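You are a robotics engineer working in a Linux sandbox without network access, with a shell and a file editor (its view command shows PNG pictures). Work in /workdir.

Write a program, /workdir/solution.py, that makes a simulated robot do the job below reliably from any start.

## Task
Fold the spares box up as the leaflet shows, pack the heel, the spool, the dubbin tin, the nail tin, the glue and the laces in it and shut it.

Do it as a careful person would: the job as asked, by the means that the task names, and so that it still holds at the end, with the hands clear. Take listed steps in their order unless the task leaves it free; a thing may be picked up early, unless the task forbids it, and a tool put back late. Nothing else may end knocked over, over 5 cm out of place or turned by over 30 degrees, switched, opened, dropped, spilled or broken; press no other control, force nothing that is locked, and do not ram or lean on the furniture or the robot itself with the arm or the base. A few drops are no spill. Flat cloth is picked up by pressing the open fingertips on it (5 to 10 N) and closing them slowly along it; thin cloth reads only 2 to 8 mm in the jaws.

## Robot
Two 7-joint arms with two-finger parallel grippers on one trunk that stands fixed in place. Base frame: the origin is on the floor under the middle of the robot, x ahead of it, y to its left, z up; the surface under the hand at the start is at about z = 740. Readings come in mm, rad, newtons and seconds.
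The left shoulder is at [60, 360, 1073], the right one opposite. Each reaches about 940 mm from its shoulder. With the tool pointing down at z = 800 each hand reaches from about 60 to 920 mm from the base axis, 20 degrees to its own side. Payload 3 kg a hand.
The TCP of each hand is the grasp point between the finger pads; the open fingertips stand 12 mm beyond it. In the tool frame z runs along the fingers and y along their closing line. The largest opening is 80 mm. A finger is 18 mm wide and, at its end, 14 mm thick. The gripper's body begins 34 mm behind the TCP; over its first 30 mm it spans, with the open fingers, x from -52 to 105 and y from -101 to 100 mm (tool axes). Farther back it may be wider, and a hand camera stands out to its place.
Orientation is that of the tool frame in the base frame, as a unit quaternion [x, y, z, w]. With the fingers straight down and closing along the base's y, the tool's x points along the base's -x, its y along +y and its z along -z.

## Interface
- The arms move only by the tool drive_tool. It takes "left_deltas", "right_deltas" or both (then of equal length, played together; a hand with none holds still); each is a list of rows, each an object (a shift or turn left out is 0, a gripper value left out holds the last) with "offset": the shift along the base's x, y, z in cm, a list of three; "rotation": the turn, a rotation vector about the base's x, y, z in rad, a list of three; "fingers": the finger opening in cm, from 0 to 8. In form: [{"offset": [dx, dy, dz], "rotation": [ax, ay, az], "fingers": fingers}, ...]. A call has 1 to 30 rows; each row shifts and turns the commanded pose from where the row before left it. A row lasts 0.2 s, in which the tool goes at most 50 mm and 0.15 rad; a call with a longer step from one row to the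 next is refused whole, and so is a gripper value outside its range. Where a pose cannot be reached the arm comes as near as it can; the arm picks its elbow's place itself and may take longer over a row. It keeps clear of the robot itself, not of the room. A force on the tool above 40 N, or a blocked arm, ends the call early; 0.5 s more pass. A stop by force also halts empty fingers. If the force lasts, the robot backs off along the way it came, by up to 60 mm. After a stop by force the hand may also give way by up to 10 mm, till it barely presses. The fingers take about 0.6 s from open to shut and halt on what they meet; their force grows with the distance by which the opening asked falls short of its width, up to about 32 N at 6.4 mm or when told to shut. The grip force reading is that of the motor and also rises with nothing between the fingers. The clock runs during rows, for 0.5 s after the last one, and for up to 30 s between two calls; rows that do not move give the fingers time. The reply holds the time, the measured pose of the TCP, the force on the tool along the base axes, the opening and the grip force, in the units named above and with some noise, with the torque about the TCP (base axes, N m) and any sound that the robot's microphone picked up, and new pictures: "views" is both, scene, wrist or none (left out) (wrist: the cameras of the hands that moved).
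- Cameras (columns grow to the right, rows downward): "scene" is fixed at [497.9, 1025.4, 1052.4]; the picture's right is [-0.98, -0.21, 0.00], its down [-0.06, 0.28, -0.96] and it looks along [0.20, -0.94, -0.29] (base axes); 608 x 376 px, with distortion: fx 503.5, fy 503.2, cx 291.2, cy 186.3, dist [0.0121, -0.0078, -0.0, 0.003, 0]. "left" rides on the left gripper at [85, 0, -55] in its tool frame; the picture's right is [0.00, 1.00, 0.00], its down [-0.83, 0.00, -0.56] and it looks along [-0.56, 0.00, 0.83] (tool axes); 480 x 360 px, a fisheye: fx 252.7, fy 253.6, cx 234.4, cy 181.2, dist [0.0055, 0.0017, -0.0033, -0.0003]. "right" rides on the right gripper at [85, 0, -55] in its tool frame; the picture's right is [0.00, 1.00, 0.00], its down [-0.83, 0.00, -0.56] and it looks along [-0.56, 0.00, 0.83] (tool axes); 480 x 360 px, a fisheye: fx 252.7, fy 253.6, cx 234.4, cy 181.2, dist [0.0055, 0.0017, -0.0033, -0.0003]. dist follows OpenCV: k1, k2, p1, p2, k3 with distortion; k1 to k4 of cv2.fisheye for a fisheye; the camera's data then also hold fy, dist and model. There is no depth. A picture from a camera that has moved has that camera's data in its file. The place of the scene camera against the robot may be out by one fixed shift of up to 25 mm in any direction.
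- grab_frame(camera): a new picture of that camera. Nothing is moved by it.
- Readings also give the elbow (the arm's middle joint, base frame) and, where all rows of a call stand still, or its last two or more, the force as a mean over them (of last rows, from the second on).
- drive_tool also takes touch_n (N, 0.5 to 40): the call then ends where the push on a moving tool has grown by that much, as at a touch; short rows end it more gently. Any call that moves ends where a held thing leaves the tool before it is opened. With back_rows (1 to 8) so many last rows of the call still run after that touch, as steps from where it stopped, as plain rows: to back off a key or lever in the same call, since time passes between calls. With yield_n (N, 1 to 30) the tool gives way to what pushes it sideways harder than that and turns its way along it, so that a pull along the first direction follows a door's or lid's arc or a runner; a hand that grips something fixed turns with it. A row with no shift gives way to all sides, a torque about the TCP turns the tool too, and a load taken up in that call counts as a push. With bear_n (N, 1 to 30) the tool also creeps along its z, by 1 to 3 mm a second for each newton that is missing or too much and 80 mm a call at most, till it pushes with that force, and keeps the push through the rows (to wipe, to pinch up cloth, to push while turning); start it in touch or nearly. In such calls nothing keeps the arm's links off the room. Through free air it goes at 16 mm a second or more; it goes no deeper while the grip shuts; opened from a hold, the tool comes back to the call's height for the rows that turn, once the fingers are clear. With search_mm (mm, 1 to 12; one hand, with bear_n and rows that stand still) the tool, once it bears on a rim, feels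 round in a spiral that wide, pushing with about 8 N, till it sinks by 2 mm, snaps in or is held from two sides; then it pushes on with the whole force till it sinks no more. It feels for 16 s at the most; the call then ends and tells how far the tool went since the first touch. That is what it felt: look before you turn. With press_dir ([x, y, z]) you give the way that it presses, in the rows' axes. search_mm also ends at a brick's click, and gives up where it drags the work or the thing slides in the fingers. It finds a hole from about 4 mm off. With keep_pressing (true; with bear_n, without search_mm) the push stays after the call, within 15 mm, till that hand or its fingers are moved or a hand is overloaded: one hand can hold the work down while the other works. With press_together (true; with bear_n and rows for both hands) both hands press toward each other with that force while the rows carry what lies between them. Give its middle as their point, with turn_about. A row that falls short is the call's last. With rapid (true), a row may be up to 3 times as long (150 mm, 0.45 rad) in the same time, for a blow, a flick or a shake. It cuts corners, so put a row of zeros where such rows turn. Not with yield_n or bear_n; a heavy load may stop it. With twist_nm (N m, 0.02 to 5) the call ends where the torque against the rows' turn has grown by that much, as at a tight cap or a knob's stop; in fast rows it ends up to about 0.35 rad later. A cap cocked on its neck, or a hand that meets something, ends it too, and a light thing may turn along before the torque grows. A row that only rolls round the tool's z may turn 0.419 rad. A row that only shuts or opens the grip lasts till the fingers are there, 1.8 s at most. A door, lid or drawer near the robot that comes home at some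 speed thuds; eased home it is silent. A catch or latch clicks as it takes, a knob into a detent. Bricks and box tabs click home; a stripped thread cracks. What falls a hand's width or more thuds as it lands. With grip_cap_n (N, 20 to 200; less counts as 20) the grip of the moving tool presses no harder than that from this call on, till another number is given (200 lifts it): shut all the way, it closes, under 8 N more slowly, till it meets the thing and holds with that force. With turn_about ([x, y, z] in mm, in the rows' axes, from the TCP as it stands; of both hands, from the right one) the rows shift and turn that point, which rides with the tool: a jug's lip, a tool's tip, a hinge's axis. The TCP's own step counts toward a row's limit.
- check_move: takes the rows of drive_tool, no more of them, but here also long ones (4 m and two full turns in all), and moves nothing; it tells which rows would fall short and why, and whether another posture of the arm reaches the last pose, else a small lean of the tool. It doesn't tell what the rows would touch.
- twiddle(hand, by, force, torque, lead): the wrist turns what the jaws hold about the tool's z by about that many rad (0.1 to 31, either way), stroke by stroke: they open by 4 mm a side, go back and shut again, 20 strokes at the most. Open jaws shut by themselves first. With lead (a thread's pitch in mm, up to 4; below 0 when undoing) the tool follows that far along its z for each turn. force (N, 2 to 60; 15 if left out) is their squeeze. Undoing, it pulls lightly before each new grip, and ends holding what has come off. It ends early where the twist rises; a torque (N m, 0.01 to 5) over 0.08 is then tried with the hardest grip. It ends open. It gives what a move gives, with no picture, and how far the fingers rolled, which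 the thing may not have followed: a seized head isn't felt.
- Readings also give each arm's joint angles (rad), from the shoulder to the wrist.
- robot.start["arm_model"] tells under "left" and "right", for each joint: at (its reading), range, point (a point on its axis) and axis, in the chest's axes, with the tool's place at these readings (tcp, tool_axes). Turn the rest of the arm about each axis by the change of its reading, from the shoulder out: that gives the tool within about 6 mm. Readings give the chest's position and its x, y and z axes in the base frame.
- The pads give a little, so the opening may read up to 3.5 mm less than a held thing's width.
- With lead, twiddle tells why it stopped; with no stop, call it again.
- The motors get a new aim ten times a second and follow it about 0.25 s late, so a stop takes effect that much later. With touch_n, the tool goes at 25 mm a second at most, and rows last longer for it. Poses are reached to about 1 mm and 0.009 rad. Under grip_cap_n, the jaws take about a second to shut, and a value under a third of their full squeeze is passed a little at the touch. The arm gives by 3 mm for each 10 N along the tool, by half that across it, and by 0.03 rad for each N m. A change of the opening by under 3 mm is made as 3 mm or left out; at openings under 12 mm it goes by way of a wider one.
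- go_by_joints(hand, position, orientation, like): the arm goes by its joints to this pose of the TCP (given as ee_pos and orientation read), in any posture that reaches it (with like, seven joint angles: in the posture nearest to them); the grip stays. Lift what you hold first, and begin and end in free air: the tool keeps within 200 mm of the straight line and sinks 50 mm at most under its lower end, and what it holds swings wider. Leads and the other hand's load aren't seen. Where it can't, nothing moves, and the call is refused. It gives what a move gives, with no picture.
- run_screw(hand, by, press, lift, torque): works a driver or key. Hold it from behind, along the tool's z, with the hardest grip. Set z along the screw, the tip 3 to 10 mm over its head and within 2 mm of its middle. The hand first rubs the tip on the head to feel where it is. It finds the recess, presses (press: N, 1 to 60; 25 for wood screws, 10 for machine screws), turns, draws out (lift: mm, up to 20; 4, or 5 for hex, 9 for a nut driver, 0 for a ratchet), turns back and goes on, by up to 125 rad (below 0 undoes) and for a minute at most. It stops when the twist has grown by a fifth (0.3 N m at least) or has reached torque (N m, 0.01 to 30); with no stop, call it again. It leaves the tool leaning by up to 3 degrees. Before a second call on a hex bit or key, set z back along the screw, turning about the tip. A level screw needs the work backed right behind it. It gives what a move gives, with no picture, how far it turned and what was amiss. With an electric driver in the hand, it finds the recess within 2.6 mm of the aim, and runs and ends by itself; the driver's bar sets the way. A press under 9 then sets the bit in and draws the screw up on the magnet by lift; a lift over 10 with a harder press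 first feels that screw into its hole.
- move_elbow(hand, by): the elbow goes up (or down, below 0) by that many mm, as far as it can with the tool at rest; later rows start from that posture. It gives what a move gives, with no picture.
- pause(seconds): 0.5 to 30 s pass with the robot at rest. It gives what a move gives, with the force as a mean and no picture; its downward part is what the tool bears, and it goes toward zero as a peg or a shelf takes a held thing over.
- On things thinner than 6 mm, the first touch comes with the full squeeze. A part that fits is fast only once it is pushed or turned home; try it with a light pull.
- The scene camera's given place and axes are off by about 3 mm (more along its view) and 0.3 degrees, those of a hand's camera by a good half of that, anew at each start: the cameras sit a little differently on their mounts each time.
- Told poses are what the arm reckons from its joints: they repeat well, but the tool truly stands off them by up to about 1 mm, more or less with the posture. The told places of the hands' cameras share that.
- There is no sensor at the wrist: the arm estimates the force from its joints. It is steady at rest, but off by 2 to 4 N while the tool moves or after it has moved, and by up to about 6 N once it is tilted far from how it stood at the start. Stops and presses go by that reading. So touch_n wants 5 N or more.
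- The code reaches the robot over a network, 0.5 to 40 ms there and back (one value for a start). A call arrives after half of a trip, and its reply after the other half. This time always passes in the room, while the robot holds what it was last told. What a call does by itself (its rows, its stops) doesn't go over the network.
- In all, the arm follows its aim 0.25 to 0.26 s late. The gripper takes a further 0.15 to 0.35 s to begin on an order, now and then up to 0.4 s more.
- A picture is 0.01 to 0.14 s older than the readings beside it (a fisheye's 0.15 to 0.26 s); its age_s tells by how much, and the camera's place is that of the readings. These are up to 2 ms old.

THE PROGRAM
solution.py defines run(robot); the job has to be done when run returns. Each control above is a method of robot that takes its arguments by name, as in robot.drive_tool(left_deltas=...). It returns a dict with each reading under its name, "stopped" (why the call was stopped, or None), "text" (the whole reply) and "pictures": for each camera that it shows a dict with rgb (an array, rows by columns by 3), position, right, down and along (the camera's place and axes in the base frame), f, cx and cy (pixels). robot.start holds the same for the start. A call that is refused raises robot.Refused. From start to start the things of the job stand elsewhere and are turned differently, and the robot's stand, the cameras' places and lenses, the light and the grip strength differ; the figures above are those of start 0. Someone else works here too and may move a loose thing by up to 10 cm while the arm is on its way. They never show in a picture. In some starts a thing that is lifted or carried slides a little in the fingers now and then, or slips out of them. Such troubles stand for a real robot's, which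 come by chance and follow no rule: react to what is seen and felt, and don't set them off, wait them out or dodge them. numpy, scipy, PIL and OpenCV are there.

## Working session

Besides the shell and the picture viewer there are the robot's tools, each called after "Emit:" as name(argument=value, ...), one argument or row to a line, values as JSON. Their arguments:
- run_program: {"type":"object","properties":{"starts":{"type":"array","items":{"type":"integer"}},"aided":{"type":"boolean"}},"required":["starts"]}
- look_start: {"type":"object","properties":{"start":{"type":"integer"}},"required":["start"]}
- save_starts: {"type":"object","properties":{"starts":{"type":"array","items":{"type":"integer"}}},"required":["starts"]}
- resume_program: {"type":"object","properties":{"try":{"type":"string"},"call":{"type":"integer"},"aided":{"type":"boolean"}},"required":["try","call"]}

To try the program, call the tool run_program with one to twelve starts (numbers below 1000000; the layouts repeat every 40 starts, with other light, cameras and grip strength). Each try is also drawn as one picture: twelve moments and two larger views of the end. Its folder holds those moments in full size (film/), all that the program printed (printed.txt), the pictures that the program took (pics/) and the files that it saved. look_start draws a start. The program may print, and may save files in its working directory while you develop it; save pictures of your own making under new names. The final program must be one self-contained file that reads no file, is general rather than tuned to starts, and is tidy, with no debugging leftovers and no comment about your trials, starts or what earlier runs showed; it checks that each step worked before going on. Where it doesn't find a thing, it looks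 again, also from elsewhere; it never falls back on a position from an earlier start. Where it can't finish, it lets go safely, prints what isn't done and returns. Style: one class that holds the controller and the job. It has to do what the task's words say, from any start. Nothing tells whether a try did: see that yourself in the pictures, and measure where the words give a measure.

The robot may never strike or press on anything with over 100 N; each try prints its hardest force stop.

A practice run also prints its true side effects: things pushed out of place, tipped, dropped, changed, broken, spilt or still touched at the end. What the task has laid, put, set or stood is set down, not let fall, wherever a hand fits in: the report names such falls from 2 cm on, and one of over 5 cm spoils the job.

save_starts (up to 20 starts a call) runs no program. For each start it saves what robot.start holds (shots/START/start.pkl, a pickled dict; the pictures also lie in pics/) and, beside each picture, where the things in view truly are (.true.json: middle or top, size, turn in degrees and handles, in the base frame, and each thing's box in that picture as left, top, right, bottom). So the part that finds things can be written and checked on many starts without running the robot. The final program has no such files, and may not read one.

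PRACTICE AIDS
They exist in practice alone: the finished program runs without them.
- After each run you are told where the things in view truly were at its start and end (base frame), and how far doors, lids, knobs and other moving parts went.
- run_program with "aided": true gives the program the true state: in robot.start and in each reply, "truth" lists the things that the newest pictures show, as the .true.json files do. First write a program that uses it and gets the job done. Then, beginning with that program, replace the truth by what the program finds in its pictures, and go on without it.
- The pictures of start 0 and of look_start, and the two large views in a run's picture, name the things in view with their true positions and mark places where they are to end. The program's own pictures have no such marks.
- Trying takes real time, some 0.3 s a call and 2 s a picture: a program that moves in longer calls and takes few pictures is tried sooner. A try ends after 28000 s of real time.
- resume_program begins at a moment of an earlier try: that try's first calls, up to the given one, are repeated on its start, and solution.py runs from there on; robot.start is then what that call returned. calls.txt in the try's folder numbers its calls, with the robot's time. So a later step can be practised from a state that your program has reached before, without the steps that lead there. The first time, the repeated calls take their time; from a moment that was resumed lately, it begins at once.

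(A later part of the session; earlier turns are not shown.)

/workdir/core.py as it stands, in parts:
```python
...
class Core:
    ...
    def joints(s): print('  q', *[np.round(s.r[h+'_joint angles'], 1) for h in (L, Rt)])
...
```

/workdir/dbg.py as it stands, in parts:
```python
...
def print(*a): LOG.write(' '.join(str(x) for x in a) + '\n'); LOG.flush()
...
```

```bash
cd /workdir && sed -n '/^168 /,/^178 /p' runs/060_start1/trace.txt | cut -c1-130; echo; sed -n '/^142 /,/^149 /p' runs/060_start35/trace.txt | cut -c1-130; echo;  sed -n '/^178 /,/^190 /p' runs/060_start34/trace.txt | cut -c1-130; python3 - <<'P'
import re,ast
for s in (34,0,22):
    T={l.split()[0]:l.split()[2].split(':')[0] for l in open(f'runs/060_start{s}/trace.txt')}
    print(s); k=0
    for l in open(f'runs/060_start{s}/joints.txt'):
        n,r=l.split(' ',1); c,ql,qr=ast.literal_eval(r)
        if T.get(n)=='photograph':
            k+=1
            if k%2==0: print(n,np.round(ql,1) if 0 else [round(x,1) for x in ql],[round(x,1) for x in qr])
P
```

```text
168 318 raise_front:954 l [103.9  81.   52.7] F[ 1. -1.  1.] w30.0  
169 320 raise_front:955 l [103.5  81.5  51.8] F[ 1. -0.  1.] w2.7  
170 323 raise_front:956 l [ 69.7  77.7 134. ] F[ 3.  1. -1.] w2.7  
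171 329 raise_front:957 r [   0.4 -223.9   21.6] F[-2. -2.  4.] w0.0  
172 330 raise_front:958 r [   0.3 -198.1   21.7] F[-2. -2.  2.] w0.0  
173 333 raise_front:959 l [101.5  81.2  60.6] F[ 2. -1.  0.] w2.7  
174 335 raise_front:960 l [101.6  81.2  60.7] F[1. 0. 0.] w29.7  
175 339 hold_down:859 l [25.8 39.1 97.9] F[2. 0. 1.] w0.0 stopped in row 17 (left hand): the held thing left the tool; 
177 340 withdraw:409 l [25.8 39.2 97.7] F[2. 1. 2.] w9.9  thud, thud
179 341 withdraw:412 l [ 25.4  79.4 149.9] F[1. 0. 0.] w9.9  
180 343 withdraw:409 r [   0.4 -198.    21.4] F[-1. -1.  3.] w9.9  
181 345 withdraw:410 r [   0.5 -244.2   59.9] F[-2. -2.  3.] w9.9  
182 346 withdraw:412 r [  -0.3 -284.9  150.1] F[-2. -2.  2.] w9.9  

142 285 raise_front:954 l [104.   80.9  51.7] F[ 1. -1.  1.] w30.0  
143 286 raise_front:955 l [103.8  80.9  51.7] F[ 1. -1.  1.] w2.8  
144 289 raise_front:956 l [ 69.9  77.8 134.3] F[1. 0. 0.] w2.8  
145 296 raise_front:957 r [  -0.6 -221.    24.5] F[ 1. -3. -4.] w10.0 stopped in row 28 (right hand): the force on the tool passed
146 297 withdraw:409 r [  -0.6 -220.7   24.5] F[ 1. -3. -4.] w20.0  
147 299 withdraw:410 r [  -0.  -266.2   63.3] F[ 2. -2. -2.] w20.0  
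148 300 withdraw:412 r [  -0.2 -306.1  150.1] F[-0. -1. -4.] w20.0  
149 307 photograph:526 l [ 14.6 240.  231.5] F[2. 0. 2.] w2.8 | r [ -12.  -199.2  230. ] F[ 2. -2. -1.] w0.0  

178 348 raise_front:954 l [104.3  80.1  50.9] F[ 0. -0. -1.] w30.0  
179 349 raise_front:955 l [103.7  81.1  50.9] F[ 0. -0. -1.] w2.5  
180 352 raise_front:956 l [ 70.   77.6 132.9] F[ 0. -1. -0.] w2.5  
181 358 raise_front:957 r [  -1.4 -224.5   20.6] F[-1.  3.  2.] w0.0  
182 360 raise_front:958 r [  -1.7 -199.8   21. ] F[-3. -2. -1.] w0.1  
183 363 raise_front:959 l [102.8  81.4  59.1] F[0. 0. 0.] w2.5  
184 365 raise_front:960 l [102.9  81.3  59.1] F[-0.  0.  0.] w29.5  
185 369 hold_down:859 l [25.9 39.6 25.3] F[-0. -0. -1.] w0.0  
186 371 hold_down:860 l [26.8 39.9 19. ] F[-0. -0.  1.] w0.0 stopped in row 5 (left hand): the force on the tool changed  
187 372 hold_down:861 l [27.  39.7 17.1] F[-6.  1. 17.] w0.0  
188 374 raise_front:962 r [  -1.1 -185.3   41.6] F[ 1. -3.  1.] w0.0  
189 377 raise_front:963 r [  -1.4 -125.4   77.4] F[-2.  0. -1.] w0.0  
191 378 withdraw:409 r [  -1.4 -125.2   77.6] F[-2. -0.  0.] w10.0  
192 380 withdraw:410 r [  -1.9 -152.2  130.7] F[ 0.  2. -0.] w10.0  
193 381 withdraw:412 r [  -1.6 -192.8  149.6] F[-1.  1. -1.] w10.0  
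194 382 withdraw:408 l [26.7 39.7 39. ] F[-1. -0. -1.] w0.0  
195 384 withdraw:409 l [26.7 39.7 39. ] F[-1. -0. -1.] w10.0  
196 385 withdraw:410 l [25.8 60.3 96.4] F[ 0. -1. -1.] w10.0  
197 386 withdraw:412 l [ 26.3 100.6 150.3] F[ 0. -1. -1.] w10.0  
198 392 photograph:526 l [  4.9 239.9 230.5] F[ 0.  0. -1.] w0.0 | r [  -3.5 -200.   229.9] F[1. 0. 1.] w0.0  
201 396 raise_front:954 l [101.8  80.9  51.3] F[ 1. -0. -1.] w30.0  
202 398 raise_front:955 l [101.7  80.8  51. ] F[ 1. -1. -1.] w2.5  
203 401 raise_front:956 l [ 69.   77.2 132.1] F[ 0. -2. -1.] w2.5  
204 407 raise_front:957 r [   1.6 -222.6   20.6] F[0. 3. 1.] w0.0  
205 408 raise_front:958 r [   1.1 -196.    21.1] F[-0.  2.  1.] w0.0  
206 412 raise_front:959 l [100.2  80.6  58.5] F[ 0. -0.  0.] w2.5  
207 413 raise_front:960 l [100.6  80.1  58.6] F[ 0. -0.  0.] w29.5  
208 417 hold_down:859 l [25.7 38.5 25.4] F[ 0. -1. -0.] w0.0  
209 419 hold_down:860 l [25.  38.1 17.7] F[-0. -1.  0.] w0.0 stopped in row 5 (left hand): the force on the tool changed  
210 420 hold_down:861 l [25.2 38.  17.4] F[-5. -1. 16.] w0.0  
211 422 raise_front:962 r [   0.5 -182.1   41.3] F[1. 2. 1.] w0.0  
212 425 raise_front:963 r [   0.5 -129.5   75.4] F[ 1. -1.  0.] w0.0  
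214 426 withdraw:409 r [   0.9 -129.3   75.7] F[ 0. -1.  0.] w10.0  
215 428 withdraw:410 r [   0.4 -158.3  127.6] F[-1.  2.  1.] w10.0  
216 430 withdraw:412 r [   1.6 -197.7  150. ] F[-1.  2. -1.] w10.0  
217 431 withdraw:408 l [25.6 37.4 40.5] F[ 2. -1. -1.] w0.0  
218 433 withdraw:409 l [25.1 38.4 40.9] F[ 2. -1. -1.] w10.0  
219 434 withdraw:410 l [24.8 58.6 96.5] F[ 0. -0. -1.] w10.0  
220 435 withdraw:412 l [ 25.8  98.2 149.9] F[ 1. -1. -0.] w10.0  
221 442 photograph:526 l [ -2.9 239.7 230.2] F[-0. -1.  0.] w0.0 | r [   4.4 -198.1  229.4] F[-0. -0.  1.] w0.0  
224 444 close_sides:976 l [40.6 85.4 65.8] F[ 1. -0. -0.] w0.0  
225 446 close_sides:977 r [-120.2  -81.2   81.1] F[1. 1. 1.] w0.0  
226 449 close_sides:979 l [24.3 85.1 59.8] F[ 1. -0.  1.] w0.0 | r [-102.7  -81.2   78.1] F[ 3. -1. 11.] w0.0  
227 451 close_sides:979 l [ 9.5 86.1 48.1] F[2. 0. 4.] w0.0 | r [-86.1 -81.2  73.9] F[ 2.  1. 10.] w0.0  
228 454 close_sides:979 l [ 0.1 85.9 20.7] F[-0. -1.  6.] w0.0 | r [-71.9 -80.9  67.4] F[-3. -0.  9.] w0.0  
230 455 close_sides:982 l [ 0.5 85.7 18.2] F[-6.  0. 18.] w0.0  
231 457 close_sides:983 r [-80.8 -82.2  88.7] F[1. 1. 1.] w0.0  
232 459 close_sides:984 r [ -58.3 -202.8  125. ] F[ 2.  2. -0.] w0.0  
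233 462 roll_front:995 r [   1.6 -214.8   72.4] F[-1.  1. -0.] w49.5  
234 468 roll_front:996 r [  1.8 -63.8  80.2] F[-2. -3. 19.] w56.9  
235 470 roll_front:996 r [  3.  -59.1  78.4] F[ 1. -2.  2.] w54.3 stopped in row 3 (right hand): the force on the tool passed  
236 471 withdraw:409 r [  3.  -59.3  78.1] F[ 1. -1.  2.] w64.3  
237 472 withdraw:410 r [  2.8 -59.6  78.1] F[ 1. -1. -0.] w64.3 stopped in row 1 (left hand): the arm was blocked (hand on s 
238 473 withdraw:412 r [  2.9 -99.5 150.1] F[ 1.  2. -1.] w64.2  
239 474 withdraw:408 l [ 1.8 85.8 50. ] F[ 1. -1. -2.] w0.0  
240 476 withdraw:409 l [ 1.9 85.8 50.1] F[ 1. -1. -2.] w10.0  
241 477 withdraw:410 l [  1.2  86.7 110.4] F[1. 1. 0.] w10.0  
242 478 withdraw:412 l [  2.1 125.8 149.5] F[ 1. -1. -1.] w10.0  
243 482 photograph:526 l [  4.  300.2 269.7] F[ 1. -2.  0.] w0.0 | r [  -1.7 -199.9  230.5] F[ 1.  2. -0.] w0.0  
246 485 close_sides:976 l [40.1 86.  64.6] F[-0. -0.  0.] w0.0  
247 488 close_sides:977 r [-120.5  -84.1   81.3] F[1. 2. 1.] w0.0  
248 490 close_sides:979 l [23.4 86.5 57.9] F[ 2. -0.  2.] w0.0 | r [-104.5  -84.8   75.5] F[1. 1. 1.] w0.0  
249 492 close_sides:979 l [ 9.  86.7 47.7] F[1. 0. 5.] w0.0 | r [-88.4 -84.7  72.2] F[1. 0. 4.] w0.0  
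250 496 close_sides:979 l [-0.6 86.4 17.9] F[1. 1. 9.] w0.0 | r [-72.3 -84.7  66.7] F[-1.  3.  7.] w0.0  
251 497 close_sides:982 l [-0.6 86.3 17.8] F[-2.  1. 18.] w0.0  
252 498 close_sides:983 r [-82.1 -85.4  89.1] F[ 1.  1. -0.] w0.0  
253 500 close_sides:984 r [ -60.6 -206.1  125.1] F[ 1.  1. -0.] w0.0  
254 503 roll_front:995 r [   0.1 -217.8   72.5] F[-0.  2.  1.] w49.6  
255 510 roll_front:996 r [ -0.9 -66.6  72.5] F[-1. -4.  4.] w55.4  
256 511 roll_front:996 r [ -0.9 -63.   61.6] F[2. 0. 5.] w55.6  
257 514 roll_front:998 r [ -0.8 -72.5  43.8] F[3. 1. 1.] w28.6 stopped in row 10 (right hand): the held thing left the tool 
258 515 roll_front:1000 r [ -0.2 -75.   43.6] F[1. 2. 1.] w21.0 stopped in row 4 (right hand): the held thing left the tool; 
259 517 roll_front:1000 r [  0.3 -75.2  40.6] F[-0.  1. 16.] w20.6  
260 518 roll_front:1000 r [  0.1 -76.8  39.9] F[ 0.  5. 11.] w18.9  
261 520 roll_front:1000 r [ -0.1 -78.4  40.6] F[ 1. 10. 11.] w17.2  
262 521 roll_front:1001 r [ -0.2 -78.6  40.6] F[ 1.  9. 11.] w17.1  
263 522 roll_front:1003 r [  0.1 -80.6  41. ] F[ 1.  1. 11.] w14.8  
264 525 roll_front:1003 r [ -0.3 -77.8  40.2] F[-0. -1. 15.] w16.6  
265 527 roll_front:1003 r [  0.3 -80.2  40. ] F[-2. -3. 15.] w11.1  
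266 529 roll_front:1003 r [  0.1 -81.6  39.3] F[2. 8. 9.] w10.3  
267 532 roll_front:1003 r [  0.1 -81.1  38.4] F[ 1. -0. 10.] w10.0  click, click
268 533 roll_front:1003 r [ -0.  -81.5  38.3] F[1. 4. 8.] w9.3  
269 534 roll_front:1006 r [ -0.  -81.5  38.3] F[1. 4. 8.] w9.3  
270 536 roll_front:1007 r [ -0.  -81.5  38.2] F[1. 2. 1.] w9.3 stopped in row 7 (right hand): the force on the tool changed 
271 538 roll_front:1008 r [  0.1 -82.8  37.7] F[1. 0. 0.] w40.4  
272 539 roll_front:1009 r [  0.4 -83.9  87.9] F[ 1.  1. -0.] w40.4  
273 541 roll_front:1010 r [ -0.1 -83.7  88.1] F[ 0.  0. -0.] w0.0  
274 542 roll_front:1011 r [ -0.6 -81.4  76.2] F[-2.  3.  0.] w0.0  
275 544 roll_front:1012 r [  0.3 -81.5  68.8] F[-2. -2. 18.] w0.0  
276 545 roll_front:1013 r [  -0.7 -202.1  162. ] F[ 0.  1. -0.] w0.0  
277 546 photograph:526 l [-1.5 86.7 39. ] F[ 0. -1. -1.] w0.0  
278 552 photograph:526 l [  3.5 300.5 270.5] F[ 1. -1. -1.] w0.0 | r [  -3.  -202.7  230. ] F[1. 3. 1.] w0.0  
281 556 pinch_front:1017 r [ -0.1 -85.1  40.4] F[ 0. -0. -1.] w36.0  
282 558 pinch_front:1018 r [ -0.3 -84.8  39.4] F[-0.  0. -2.] w9.3  
283 560 pinch_front:1021 r [ -14.3 -200.4   40.1] F[-0.  1.  0.] w9.2  
284 563 loosen_lid:1039 r [ -0.5 -93.7  39.7] F[0. 2. 0.] w9.2  
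285 566 loosen_lid:1040 l [  0.2 381.1  27.7] F[ 1. -1.  1.] w0.0  
286 567 loosen_lid:1041 l [ -0.1 346.5  27.4] F[ 1.  0. -0.] w0.0  
287 570 loosen_lid:1042 r [ -0.6 -84.8  40.5] F[1. 0. 1.] w9.2  
288 576 loosen_lid:1043 l [  0.7 224.6 206.7] F[-0. -0. -1.] w0.0  
289 580 loosen_lid:1043 l [  0.6 224.7 206.6] F[-0. -0. -1.] w0.0  
290 584 loosen_lid:1044 l [ -0.7 336.1  68.3] F[ 0. -1.  0.] w0.0  
291 586 loosen_lid:1045 l [ -0.  406.5  57.9] F[-0. -1. -0.] w0.0  
292 587 let_front_go:1026 r [ -0.9 -84.5  39.9] F[-0.  2.  1.] w36.1  
293 588 let_front_go:1027 r [ -0.6 -84.7 129.5] F[1. 1. 0.] w36.1  
294 593 photograph:526 l [  7.3 300.8 271. ] F[ 0.  0. -0.] w0.0 | r [  -6.2 -201.5  229.4] F[-0.  0.  0.] w0.0  
297 599 fold_tuck:1056 r [-180.8  248.6   18.8] F[0. 0. 1.] w0.0  
298 600 fold_tuck:1057 r [-158.8  247.9   14.8] F[ 1.  2. -0.] w0.0  
299 604 fold_tuck:1058 l [ 43.7 216.9  57.7] F[ 0. -1. -0.] w0.0  
300 606 fold_tuck:1059 l [ 44.  216.6  20.5] F[-1.  1.  6.] w0.0  
301 607 fold_tuck:1060 l [ 44.  216.5  18.2] F[-3.  2. 16.] w0.0  
302 610 fold_tuck:1061 r [-130.   249.6   40.4] F[-5.  1.  0.] w0.0  
303 617 fold_tuck:1062 r [-88.2 249.4  19.9] F[1. 4. 6.] w0.0  
304 618 fold_tuck:1063 r [-131.9  247.9   38.2] F[ 1.  2. -0.] w0.0  
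305 619 fold_tuck:1064 r [-147.4  247.8  107.5] F[-0.  1. -0.] w0.0  
306 620 fold_tuck:1065 l [ 43.5 216.5  40. ] F[ 0. -0. -1.] w0.0  
307 621 fold_tuck:1066 l [ 42.9 216.6 110.2] F[ 1.  0. -1.] w0.0  
308 625 photograph:526 l [  3.6 299.7 269.8] F[-0. -1.  1.] w0.0 | r [  -4.4 -201.3  229. ] F[-1.  2.  1.] w0.0  
311 629 fold_tuck:1056 l [178.5 244.9  18.6] F[ 1.  0. -2.] w0.0  
312 630 fold_tuck:1057 l [156.9 244.9  15.5] F[ 2. -1.  0.] w0.0  
313 638 fold_tuck:1058 r [-38.4 152.  119.6] F[-1.  1.  0.] w0.0  
315 640 withdraw:409 l [156.8 244.7  15.7] F[-0. -0. -0.] w10.0  
316 641 withdraw:410 l [181.2 244.4  70.3] F[-0.  0. -2.] w10.0  
317 642 withdraw:412 l [181.6 284.1 149.5] F[ 2. -0. -2.] w10.0  
318 644 withdraw:409 r [-38.3 152.1 119.6] F[-0.  1.  0.] w10.0  
319 645 withdraw:410 r [-35.5 130.  175. ] F[-1.  2.  1.] w10.0  
320 646 withdraw:412 r [-35.5  91.  174.8] F[-0.  2.  0.] w10.0  
321 652 photograph:526 l [  1.9 299.6 270. ] F[ 1. -0. -0.] w0.0 | r [  -2.4 -200.3  229.7] F[ 1.  2. -1.] w0.0  
324 656 fold_tuck:1056 l [177.9 244.2  18.9] F[ 1.  0. -0.] w0.0  
325 657 fold_tuck:1057 l [156.  244.7  16. ] F[ 2.  1. -0.] w0.0  
326 662 fold_tuck:1058 r [-34.6 123.3 128.8] F[-0.  2. -1.] w0.0  
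328 664 withdraw:409 l [155.8 244.6  15.8] F[ 1.  1. -0.] w10.0  
329 665 withdraw:410 l [180.5 245.2  70.6] F[ 1. -0. -1.] w10.0  
330 666 withdraw:412 l [181.1 284.3 149.8] F[ 1. -1. -1.] w10.0  
331 672 photograph:526 l [  1.4 300.6 270. ] F[1. 0. 0.] w0.0 | r [  -1.4 -198.9  229.6] F[-0.  2.  0.] w0.0  
334 676 fold_tuck:1056 l [176.9 245.5  18.9] F[ 1. -0. -0.] w0.0  
335 677 fold_tuck:1057 l [155.1 245.5  16. ] F[ 2.  1. -1.] w0.0  
336 682 fold_tuck:1058 r [-30.9 109.3 133.6] F[-2.  0.  1.] w0.0  
338 683 withdraw:409 l [155.  245.5  15.9] F[ 2.  0. -1.] w10.0  
339 685 withdraw:410 l [180.5 246.3  70.3] F[ 1.  0. -2.] w10.0  
340 686 withdraw:412 l [180.  286.  149.5] F[ 0. -1. -2.] w10.0  
341 691 photograph:526 l [  0.7 300.5 270.3] F[ 0. -1. -1.] w0.0 | r [  -1.9 -199.8  229.9] F[-1.  1. -1.] w0.0  
34
4 [0.1, -0.1, -0.4, 2.5, -0.1, 0.8, -1.8] [0.5, 0.3, 0.3, 2.0, -0.1, 0.9, -0.8]
18 [0.1, -0.1, -0.4, 2.5, -0.1, 0.8, -1.8] [0.3, 0.0, -0.0, 2.7, 0.0, 0.5, -1.3]
31 [0.1, -0.1, -0.4, 2.5, -0.1, 0.8, -1.8] [0.1, 0.3, 0.1, 2.3, -0.0, 0.6, -1.3]
44 [0.1, -0.1, -0.4, 2.5, -0.1, 0.8, -1.8] [0.1, -0.2, 0.3, 2.9, 0.1, 0.4, -1.3]
57 [0.1, -0.1, -0.4, 2.5, -0.1, 0.8, -1.8] [-0.1, 0.5, 0.3, 1.9, -0.2, 0.8, -1.3]
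73 [-1.0, -0.2, 1.0, 2.5, 0.3, 0.8, -1.7] [0.4, 0.1, 0.1, 2.2, -0.0, 0.8, -1.0]
103 [-0.8, -0.2, 0.8, 2.5, 0.2, 0.8, -1.7] [0.6, 0.1, -0.1, 2.3, 0.0, 0.8, -1.0]
121 [-1.0, -0.2, 1.1, 2.5, 0.3, 0.8, -1.8] [0.9, 0.1, -0.4, 2.3, 0.1, 0.8, -1.1]
139 [-0.4, -0.1, 0.4, 2.5, 0.1, 0.8, -1.6] [0.8, 0.1, -0.3, 2.2, 0.0, 0.8, -1.1]
153 [-0.2, -0.1, 0.2, 2.5, 0.0, 0.8, -1.6] [0.8, 0.1, -0.2, 2.2, 0.0, 0.8, -1.1]
174 [-0.1, 0.6, 0.5, 2.3, 0.4, 0.2, -1.7] [2.0, -0.4, -1.5, 2.6, -0.6, 0.7, 0.2]
198 [-1.9, 0.3, 2.0, 2.5, -0.3, 0.8, -1.3] [2.3, -0.7, -1.6, 2.2, -0.8, 1.1, -0.5]
243 [-2.2, 0.3, 2.1, 2.4, -0.3, 0.9, -1.4] [2.3, -1.4, -1.4, 2.1, -1.3, 1.6, -0.2]
278 [-2.2, 0.3, 2.1, 2.4, -0.4, 0.9, -1.4] [2.3, -1.3, -1.4, 2.1, -1.3, 1.6, -0.2]
308 [-2.0, 0.3, 2.1, 2.4, -0.4, 0.9, -1.2] [1.6, -0.2, -1.2, 2.4, -0.2, 0.8, -1.1]
331 [-1.8, 0.4, 2.0, 2.4, -0.5, 1.0, -1.1] [0.0, -0.0, 0.3, 2.4, 0.0, 0.8, -1.2]
0
4 [-0.1, 0.1, -0.1, 2.2, 0.0, 0.8, -1.8] [0.5, 0.4, 0.1, 1.7, -0.0, 1.0, -0.9]
18 [-0.1, 0.1, -0.1, 2.2, 0.0, 0.8, -1.8] [0.2, 0.4, 0.1, 2.0, -0.0, 0.7, -1.3]
31 [-0.1, 0.1, -0.1, 2.2, 0.0, 0.8, -1.8] [0.2, 0.8, 0.1, 1.4, -0.1, 0.9, -1.3]
44 [-0.1, 0.1, -0.1, 2.2, 0.0, 0.8, -1.8] [0.2, 0.1, 0.1, 2.5, -0.0, 0.5, -1.2]
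57 [-0.1, 0.1, -0.1, 2.2, 0.0, 0.8, -1.8] [0.2, 0.8, 0.1, 1.3, -0.1, 1.0, -1.2]
73 [0.3, 0.1, -0.3, 2.2, 0.0, 0.8, -1.6] [0.4, 0.3, 0.1, 2.0, -0.0, 0.9, -1.1]
106 [0.3, 0.5, 0.1, 2.2, 0.8, 0.4, -2.0] [0.1, 0.3, 0.4, 2.2, -0.2, 0.7, -0.2]
124 [0.6, 0.2, -0.5, 2.4, 0.2, 0.6, -0.9] [0.2, 0.8, 0.5, 1.9, -0.1, 0.3, -0.9]
138 [0.6, 0.4, -0.6, 2.0, 0.3, 0.8, -1.0] [0.3, 0.8, 0.5, 1.9, -0.2, 0.3, -0.8]
152 [0.5, 0.6, -0.2, 2.1, 1.0, 0.5, -2.0] [0.8, 0.1, -0.3, 2.5, 0.0, 0.6, -0.3]
171 [0.3, 0.6, 0.1, 2.1, 0.8, 0.4, -1.9] [0.8, 0.3, -0.4, 2.1, 0.6, 0.6, 1.5]
173 [0.2, 0.0, -0.2, 2.3, 0.0, 0.8, -1.6] [0.7, 0.2, -0.2, 2.1, 0.1, 0.9, -1.1]
206 [0.2, -0.1, -0.3, 2.3, -0.0, 0.9, -1.7] [-0.0, 0.2, 0.5, 2.1, -0.2, 0.9, -1.0]
236 [0.4, -0.1, -0.3, 2.3, -0.0, 0.9, -1.4] [-0.3, 0.1, 0.6, 2.3, -0.1, 0.8, -1.2]
253 [0.5, -0.1, -0.4, 2.3, -0.0, 0.9, -1.4] [-1.1, 0.7, 1.5, 2.2, -0.8, 1.0, -0.7]
271 [0.6, -0.1, -0.5, 2.3, -0.0, 0.9, -1.4] [-1.1, 0.8, 1.6, 2.2, -0.9, 1.1, -0.7]
277 [0.6, 0.2, -0.5, 2.0, 0.1, 1.0, -1.5] [-0.9, 0.9, 1.4, 1.9, -0.9, 1.2, -0.7]
22
4 [0.2, -0.2, -0.5, 2.5, -0.1, 0.8, -1.8] [0.5, 0.2, 0.3, 2.0, -0.1, 0.9, -0.7]
18 [0.2, -0.2, -0.5, 2.5, -0.1, 0.8, -1.8] [-0.0, 0.1, 0.2, 2.5, -0.1, 0.5, -1.4]
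31 [0.2, -0.2, -0.5, 2.5, -0.1, 0.8, -1.8] [-0.3, -0.2, 0.6, 2.9, 0.3, 0.4, -1.6]
47 [-0.4, -0.2, 0.4, 2.6, 0.1, 0.8, -1.7] [0.1, -0.0, 0.4, 2.4, 0.0, 0.8, -1.0]
73 [-0.5, -0.3, 0.6, 2.6, 0.2, 0.8, -1.7] [0.3, 0.0, 0.3, 2.4, 0.0, 0.8, -1.0]
91 [-0.6, -0.3, 0.6, 2.6, 0.2, 0.8, -1.7] [0.4, 0.0, 0.2, 2.4, 0.0, 0.8, -1.0]
124 [-0.5, -0.2, 0.6, 2.8, 0.3, 0.5, -0.9] [0.3, 0.6, 0.5, 2.2, 0.1, 0.1, -1.0]
138 [-0.2, 0.1, 0.2, 2.5, -0.0, 0.6, -0.7] [0.4, 0.7, 0.4, 2.2, -0.1, 0.1, -0.8]
152 [0.1, 0.4, 0.4, 2.5, 1.1, 0.2, -2.1] [1.4, -0.3, -0.8, 2.8, -0.4, 0.6, 0.1]
171 [-0.3, 0.5, 0.7, 2.6, 0.5, 0.1, -1.6] [1.8, 0.3, -1.2, 2.5, 0.9, 0.6, 1.4]
173 [-0.7, -0.3, 0.7, 2.6, 0.3, 0.8, -1.8] [2.4, 0.0, -1.8, 2.4, 0.0, 0.8, -1.0]
207 [-0.6, -0.3, 0.5, 2.5, 0.2, 0.9, -1.9] [2.0, 0.1, -1.4, 2.3, 0.1, 0.8, -1.1]
232 [-0.6, -0.4, 0.7, 2.5, 0.3, 0.9, -1.7] [2.4, 0.3, -2.0, 2.5, 0.4, 0.8, -1.5]
250 [-0.6, -0.4, 0.7, 2.5, 0.3, 0.9, -1.7] [2.4, 0.3, -2.0, 2.5, 0.4, 0.8, -1.5]
```

```bash
cd /workdir && wc -l head.py motion.py vision.py job.py dbg.py && cat head.py motion.py
```

```text
  265 head.py
  149 motion.py
  282 vision.py
  460 job.py
   80 dbg.py
 1236 total
"""Folds the spares box up from its flat blank, packs the six spares and shuts the lid.

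Lengths are in mm, angles in degrees. Most poses are given in the box's frame: its origin lies on the
table under the middle of the bottom, u runs away from the robot, v toward the lid and z up.
"""
from contextlib import suppress

import cv2
import numpy as np
from scipy.spatial.transform import Rotation

LEFT, RIGHT = 'left', 'right'
SIDE = {LEFT: 1, RIGHT: -1}
U, V, Z = np.eye(3)
TABLE = 740.0
CARD = 3.0
TIP = 12 * Z
FINGER = 8.5
SHOULDER = {hand: np.array([60.0, 360.0 * side, 1073.0]) for hand, side in SIDE.items()}
UNDER_SHOULDER = SHOULDER[RIGHT] * (1, 1, 0) + TABLE * Z
REACH = 785.0
WRIST, WRIST_OFFSET, WRIST_RANGE = 210.0, 88.0, (207.0, 714.0)
HAND_HULL = np.array([(x, y, z) for x in (-20, 20) for y in (-101, -50, 50, 101) for z in (-34, -115)]
                     + [(95, 0, -48), (110, 0, -77), (-52, 0, -45), (90, 0, -140), (-90, 0, -140), (0, 90, -140), (0, -90, -140)])


def vec(*parts):
    return np.array(parts, float)


def sin(angle):
    return np.sin(np.radians(angle))


def cos(angle):
    return np.cos(np.radians(angle))


def turn(axis, angle):
    return Rotation.from_rotvec(axis / np.linalg.norm(axis) * np.radians(angle)).as_matrix()


def both_halves(half):
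    return half + [(-u, v) for u, v in reversed(half)]


def blank_panels():
    """The blank as it lies flat: for each panel its parent, a point of its crease, the way it points, its outline."""
    tabs = [(105.5, -197.3), (78, -197.3), (75, -200.3), (45, -200.3), (42, -197.3)]
    panels = {
        'bottom': (None, (0, 0), None, both_halves([(111.5, 86.5), (111.5, -86.5)])),
        'front wall': ('bottom', (0, -86.5), -V, both_halves([(111, -86.5), (111, -139.5)])),
        'wall top': ('front wall', (0, -139.5), -V, both_halves([(109, -139.5), (109, -146.5)])),
        'inner wall': ('wall top', (0, -146.5), -V, both_halves([(108, -146.5)] + tabs)),
        'back wall': ('bottom', (0, 86.5), V, both_halves([(111, 86.5), (111, 139.5)])),
        'lid': ('back wall', (0, 139.5), V, both_halves([(107, 139.5), (107, 303)])),
        'flap': ('lid', (0, 303), V, both_halves([(101.5, 303), (90.5, 347.6)])),
    }
    wing = [(107, 145), (121, 151), (133, 163), (144, 178), (151.5, 197), (151.5, 279.5), (107, 296)]
    ear = [(114.5, 83.3), (162.2, 83.3), (162.2, 123), (152.5, 143), (114.5, 143)]
    side = [(111.5, -84), (164.2, -84), (164.2, 84), (111.5, 84)]
    for name, su in (('near', -1), ('far', 1)):
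        panels[f'{name} wing'] = ('lid', (su * 107, 0), su * U, [(su * u, v) for u, v in wing])
        panels[f'{name} side'] = ('bottom', (su * 111.5, 0), su * U, [(su * u, v) for u, v in side])
        for end, sv in (('front', -1), ('back', 1)):
            panels[f'{name} {end} ear'] = (f'{name} side', (0, sv * 83.3), sv * V, [(su * u, sv * v) for u, v in ear])
    return panels


def rim(outline, spacing=9.0):
    """Points along an outline, its corners among them, and the outward normal at each (zero at a corner)."""
    corners = np.array(outline, float)
    following = np.roll(corners, -1, axis=0)
    winding = np.sign(np.sum(corners[:, 0] * following[:, 1] - corners[:, 1] * following[:, 0]))
    points, normals = [], []
    for a, b in zip(corners, following):
        length = np.linalg.norm(b - a)
        count = int(np.ceil(length / spacing))
        for i in range(count):
            points.append([*(a + (b - a) * i / count), 0])
            normals.append(np.cross([*(b - a), 0], Z) * winding / length * (i > 0))
    return np.array(points), np.array(normals)


PANELS = blank_panels()
RIMS = {name: rim(panel[3]) for name, panel in PANELS.items()}
RIM_ENDS = np.cumsum([len(points) for points, _ in RIMS.values()])[:-1]


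def folded(shape):
    """The rims of the folded blank in the base frame: the under face, the upper face and the outward normals."""
    placing, under, upper, normals = {}, [], [], []
    for name, (parent, crease, out, _) in PANELS.items():
        if parent is None:
            axes, origin = turn(Z, shape['yaw']), vec(shape['x'], shape['y'], TABLE)
        else:
            axes, origin = placing[parent]
            hinge, bend = vec(*crease, CARD / 2), turn(vec(out[1], -out[0], 0), shape[name])
            axes, origin = axes @ bend, origin + axes @ (hinge - bend @ hinge)
        placing[name] = axes, origin
        under.append(origin + RIMS[name][0] @ axes.T)
        upper.append(under[-1] + CARD * axes[:, 2])
        normals.append(RIMS[name][1] @ axes.T)
    return np.vstack(under), np.vstack(upper), np.vstack(normals)


def project(picture, points, mount):
    """Pixels of base-frame points in a hand camera's fisheye picture; mount is the camera's shift and turn."""
    axes = np.array([picture['right'], picture['down'], picture['along']])
    seen = ((points - picture['position']) @ axes.T - mount[:3]) @ Rotation.from_rotvec(np.radians(mount[3:])).as_matrix()
    radius = np.hypot(seen[..., 0], seen[..., 1]) + 1e-9
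    angle = np.arctan2(radius, seen[..., 2])
    scale = angle * np.polyval([*picture['dist'][::-1], 1], np.minimum(angle ** 2, 2)) / radius
    return seen[..., :2] * scale[..., None] * (picture['f'], picture['fy']) + (picture['cx'], picture['cy'])


def fill(size, polygons):
    mask = np.zeros(size, np.uint8)
    for polygon in polygons:
        cv2.fillPoly(mask, [np.round(polygon * 8).astype(np.int32)], 1, shift=3)
    return mask > 0


def distance_from(mask):
    """For each cell of the table's map, how far the nearest cell of a mask is."""
    return cv2.distanceTransform((~mask).astype(np.uint8), cv2.DIST_L2, 5) * CELL


def cell_of(points):
    """Where points lie in the table's map, as column and row."""
    return (points[..., 1::-1] - MAP[0, 0, 1::-1]) / CELL


def sample(image, pixels):
    pixels = pixels.astype(np.float32)
    return cv2.remap(image.astype(np.float32), pixels[..., 0], pixels[..., 1], cv2.INTER_LINEAR)


def descend(cost, start, steps, halvings):
    """Pattern search over the entries of start that steps names; gives the least cost and where it is."""
    best, least = dict(start), cost(start)
    for level in range(halvings + 1):
        improved = True
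        while improved:
            improved = False
            for key, step in steps.items():
                for sign in (1, -1):
                    while True:
                        trial = {**best, key: best[key] + sign * step / 2 ** level}
                        value = cost(trial)
                        if value >= least:
                            break
                        best, least, improved = trial, value, True
    return least, best


CREASES = [name for name in PANELS if name != 'bottom']
TRAY = {'front wall': 90, 'wall top': 80, 'inner wall': 99, 'near side': 89, 'far side': 89,
        'near front ear': 90, 'far front ear': 90, 'near back ear': 93, 'far back ear': 93}
CELL = 2.0
MAP = np.dstack([*np.meshgrid(np.arange(240, 1100, CELL), np.arange(-600, 760, CELL), indexing='ij'), np.full((430, 680), TABLE)])


def round_outline(diameter):
    return [(diameter / 2 * cos(angle), diameter / 2 * sin(angle)) for angle in range(0, 360, 20)]


# For each spare: its outline, the heights between which its colour shows, and its place and the hand's yaw in the box.
CARTON = [(30, 15), (-30, 15), (-30, -15), (30, -15)]
HEEL = [(26.5, 25), (-7, 25), (-17, 21.5), (-24, 14), (-26.5, 5), (-26.5, -5), (-24, -14), (-17, -21.5), (-7, -25), (26.5, -25)]
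SPARES = {
    'heel': (HEEL, (0, 16), (0, 42), 90),
    'glue': (CARTON, (0, 18), (-62, 40), 90),
    'laces': (CARTON, (0, 18), (62, 40), 90),
    'dubbin tin': (round_outline(47), (0, 17), (-50, -33), 90),
    'nail tin': (round_outline(47), (0, 17), (50, -33), 90),
    'spool': (round_outline(36), (22, 22), (0, -22), 0),
}


def footprint(name, place, yaw):
    return place + rim(SPARES[name][0])[0] @ turn(Z, yaw).T


def finger_prints(place, heading, width):
    """The outlines of the two fingertips that stand open around a spare."""
    return [place + rim([(x, sign * (width / 2 + y)) for x, y in ((-9, 8), (9, 8), (9, 21), (-9, 21))])[0] @ turn(Z, heading).T for sign in (1, -1)]


def posture(yaw, lean=0, toward=U):
    """Fingers down. At yaw 0 the jaws close along v and the camera faces the robot; the hand's top leans toward."""
    return turn(np.cross(Z, toward), lean) @ turn(Z, yaw) @ np.diag([-1.0, 1.0, -1.0])


def within_reach(hand, place, axes):
    """The tool's axes at a base-frame place, leant as little as it takes for the arm to get there."""
    for lean in sorted(range(-20, 21), key=abs):
        leant = turn(np.cross(Z, place - SHOULDER[hand]), lean) @ axes
        x, y, z = (place - SHOULDER[hand]) @ leant
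        if WRIST_RANGE[0] < np.hypot(z - WRIST, np.hypot(x, y) - WRIST_OFFSET) < WRIST_RANGE[1]:
            return leant
    return axes


def at(point, axes, part=TIP):
    """The tool's pose that puts a part of the hand at a point."""
    return point - axes @ part, axes


def arc(crease, out, angle, radius, under=0.0):
    """A point of a panel that pointed along out and is folded up by angle, so far under its middle plane."""
    return crease + (out * cos(angle) + Z * sin(angle)) * radius + (out * sin(angle) - Z * cos(angle)) * under


def pad(point, out, opening):
    """The pose with the outer pad's lower edge at a point, tilted just enough for that edge to bite."""
    return at(point, posture(0, 4.2, out), TIP + posture(0).T @ out * opening / 2)


def flank(point, out, yaw, lean):
    """The pose with the inner flank of the shut fingertips at a point, the hand leaning out."""
    return at(point, posture(yaw, lean, out), TIP - posture(yaw).T @ out * FINGER)


def wedge(crease, out, length, yaw, angle, lean, reach):
    """The pose in which the fingers' flank carries a panel at an angle, their tips reaching so far past its edge."""
    if angle + lean >= 90:
        return flank(arc(crease, out, angle, length - reach, CARD / 2), out, yaw, lean)
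    return flank(arc(crease, out, angle, length, CARD / 2) - (out * sin(lean) + Z * cos(lean)) * reach, out, yaw, lean)


def shifted(pose, shift):
    return pose[0] + shift, pose[1]


EAR, WALL, LID, TUCK = 59.7, 53.0, 163.5, 44.5
BACK_CREASE = vec(0, 86.5, 1.5)
LID_CREASE = BACK_CREASE + WALL * Z


def under_lid(back, lid, lean, reach):
    """The left hand's pose that carries the lid's end while the back wall and the lid are folded by these angles."""
    return wedge(arc(BACK_CREASE, V, back, WALL), V, LID, -90, back + lid, lean, reach)


def on_lid(gape, radius, yaw, lean, opening=0):
    """The left hand's pose and opening with a fingertip on the lid, which gapes by that angle."""
    axes = posture(yaw, lean, V)
    across = (-opening / 2 - 11, -opening / 2) if yaw == 0 else (-11, 11)
    corners = [axes @ vec(x, y, TIP[2]) for x in (-FINGER, FINGER) for y in across]
    lowest = min(corners, key=lambda corner: corner @ (V * sin(gape) + Z * cos(gape)))
    return (arc(LID_CREASE, V, 180 - gape, radius, CARD / 2) - lowest) * (0, 1, 1), axes, opening


def astride(gape, play=1.0):
    """As on_lid, with the other finger behind the back wall, so that the box can't be pushed away."""
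    poses = [on_lid(gape, 60, 0, np.interp(gape, (0, 28), (28, 42)), opening) for opening in np.arange(30, 80.1, 0.5)]
    return min(poses, key=lambda pose: abs((pose[0] + pose[1] @ (TIP + V * pose[2] / 2))[1] - 88 - play))


def on_flap(gape, angle, radius=30):
    """The right hand's pose with its fingertips on the flap's outside."""
    return flank(arc(arc(LID_CREASE, V, 180 - gape, LID), V, 180 - gape + angle, radius, CARD / 2), -V, 90, 25)


class BoxPacker:
    def __init__(self, robot):
        self.robot = robot
        self.reading = robot.start
        self.origin, self.axes = TABLE * Z, np.eye(3)
        self.aim = {hand: self.measured(hand) for hand in SIDE}
        self.pressing = set()
        self.grey = {}
        self.mount = {hand: np.zeros(6) for hand in SIDE}
        self.shape = None
        self.settled = set()
        self.places = {}
        self.holding = None
        self.table_edge = self.leaflet = self.clutter = None

    # Moving

    def measured(self, hand):
        return np.array(self.reading[f'{hand}_ee_pos']), Rotation.from_quat(self.reading[f'{hand}_orientation']).as_matrix()

    def to_base(self, pose):
        return self.origin + self.axes @ pose[0], self.axes @ pose[1]

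    def to_box(self, pose):
        return self.axes.T @ (pose[0] - self.origin), self.axes.T @ pose[1]

    def pose(self, hand):
        return self.to_box(self.aim[hand])

    def force(self, hand):
        return self.axes.T @ self.reading[f'{hand}_ft_force']

    def opening(self, hand):
        return self.reading[f'{hand}_width']

    def missed(self, hand):
        """By how much the hand is off its aim, beyond what the arm gives under its load."""
        (place, axes), (aimed, aimed_axes) = self.measured(hand), self.aim[hand]
        off = np.linalg.norm(place - aimed) + 80 * Rotation.from_matrix(axes @ aimed_axes.T).magnitude()
        return off - 0.7 * np.linalg.norm(self.force(hand))

    def cut_up(self, ways, pace, swing):
        """Cuts the hands' ways into rows, in step: for each row and hand a base-frame pose and an opening or None."""
        rows, last = [], dict(self.aim)
        for poses in zip(*ways.values()):
            legs = {}
            for hand, pose in zip(ways, poses):
                place, axes = self.to_base(pose)
                axes = within_reach(hand, place, axes)
                legs[hand] = place - last[hand][0], Rotation.from_matrix(axes @ last[hand][1].T).as_rotvec(), (*pose, None)[2]
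            count = max(1, *(int(np.ceil(max(np.linalg.norm(shift) / pace, np.linalg.norm(spin) / swing)))
                             for shift, spin, _ in legs.values()))
            rows += [{hand: (last[hand][0] + shift * share, Rotation.from_rotvec(spin * share).as_matrix() @ last[hand][1], jaws)
                      for hand, (shift, spin, jaws) in legs.items()} for share in np.arange(1, count + 1) / count]
            last = rows[-1]
        return rows

    def drive(self, ways, pace=45.0, swing=0.14, jaws=None, rest=0, **options):
        """Takes each hand through its poses, at pace mm and swing rad a row. Tells whether a touch ended the move."""
        rows = self.cut_up(ways, pace, swing)
        rows += rows[-1:] * rest
        while rows:
            deltas = {f'{hand}_deltas': [] for hand in ways}
            for row in rows[:30]:
                for hand, (place, axes, opening) in row.items():
                    delta = {'offset': list((place - self.aim[hand][0]) / 10),
                             'rotation': list(Rotation.from_matrix(axes @ self.aim[hand][1].T).as_rotvec())}
                    if opening is not None or jaws is not None:
                        delta['fingers'] = (jaws if opening is None else opening) / 10
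                    deltas[f'{hand}_deltas'].append(delta)
                    self.aim[hand] = place, axes
            self.reading = self.robot.drive_tool(**deltas, **options)
            stop = self.reading['stopped']
            missed = {hand: self.missed(hand) for hand in set(ways) - self.pressing}
            self.aim.update({hand: self.measured(hand) for hand in ways if stop or 'bear_n' in options or missed.get(hand, 0) > 4})
            if not stop:
                if max(missed.values(), default=0) > 14 and 'bear_n' not in options:
                    raise RuntimeError(f'the {max(missed, key=missed.get)} hand fell short of its pose')
                rows = rows[30:]
            elif 'as was asked' in stop:
                return True
            elif 'left the tool' in stop and not self.holding:
                rows = rows[int(stop.split('row ')[1].split()[0]):]
            else:
                raise RuntimeError(stop)
        return False

    def move(self, hand, *poses, **options):
        return self.drive({hand: poses}, **options)

    def shift(self, hand, shift, **options):
        return self.move(hand, shifted(self.pose(hand), shift), **options)

    def stay(self, hand, rows, **options):
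        self.shift(hand, 0, rest=rows, **options)

    def travel(self, goals, height=130.0, **options):
        """Takes hands up, across and down to their goals. A lone hand crosses in its own lane, clear of the other."""
        for hand in self.pressing & set(goals):
            self.release(hand)
        ways = {}
        for hand, (place, axes) in goals.items():
            start, start_axes = self.pose(hand)
            top, side = max(height, place[2]), SIDE[hand]
            yaws = [(np.degrees(np.arctan2(-each[1, 0], -each[0, 0])) + 180 + 45 * side) % 360 - 180 - 45 * side
                    for each in (start_axes, axes)]
            if abs(yaws[1] - yaws[0]) > 120:
                halfway = posture(np.mean(yaws))
            else:
                halfway = Rotation.from_matrix([start_axes, axes]).mean().as_matrix()
            begin, end = vec(*start[:2], max(top, start[2])), vec(*place[:2], top)
            corners = [begin.copy(), end.copy()]
            if len(goals) == 1 and np.linalg.norm((place - start)[:2]) > 70 and abs(place[0] - start[0]) > 40:
                lane = side * self.pose(LEFT if hand == RIGHT else RIGHT)[0][1] + 260
                for corner in corners:
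                    corner[1] = side * max(lane, side * corner[1])
            way = [(begin, start_axes), (corners[0], start_axes), (sum(corners) / 2, halfway), (corners[1], axes), (end, axes), (place, axes)]
            ways[hand] = way
        moving = [i for i in range(6) if i in (2, 3, 5) or any(
            np.linalg.norm(way[i][0] - (way[i - 1] if i else self.pose(hand))[0]) > 1 for hand, way in ways.items())]
        self.drive({hand: [way[i] for i in moving] for hand, way in ways.items()}, **options)

    def press(self, hand, newtons):
        """Bears straight down and keeps the push up while the other hand works."""
        self.stay(hand, 3, bear_n=newtons, keep_pressing=True, press_dir=[0, 0, -1])
        self.pressing.add(hand)

    def release(self, hand, way=30 * Z):
        self.shift(hand, way, rest=1)
        self.aim[hand] = self.measured(hand)
        self.pressing.discard(hand)

    def withdraw(self):
        """Sets down what is held, and draws both hands out from under any panel and up."""
        if self.holding:
            self.holding = None
            with suppress(RuntimeError):
                self.shift(RIGHT, -Z * max(self.pose(RIGHT)[0][2] - 16, 0), pace=5, touch_n=6)
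        for hand in sorted(SIDE, key=lambda each: each in self.pressing):
            if self.pose(hand)[0][2] < 125:
                with suppress(RuntimeError):
                    if hand in self.pressing:
                        self.release(hand)
                    self.stay(hand, 3, jaws=min(self.opening(hand) + 10, 80))
                    self.shift(hand, -self.pose(hand)[1][:, 2] * 60, pace=12)
                with suppress(RuntimeError):
                    self.shift(hand, V * SIDE[hand] * 40 + Z * max(150 - self.pose(hand)[0][2], 0))
        self.pressing.clear()
```

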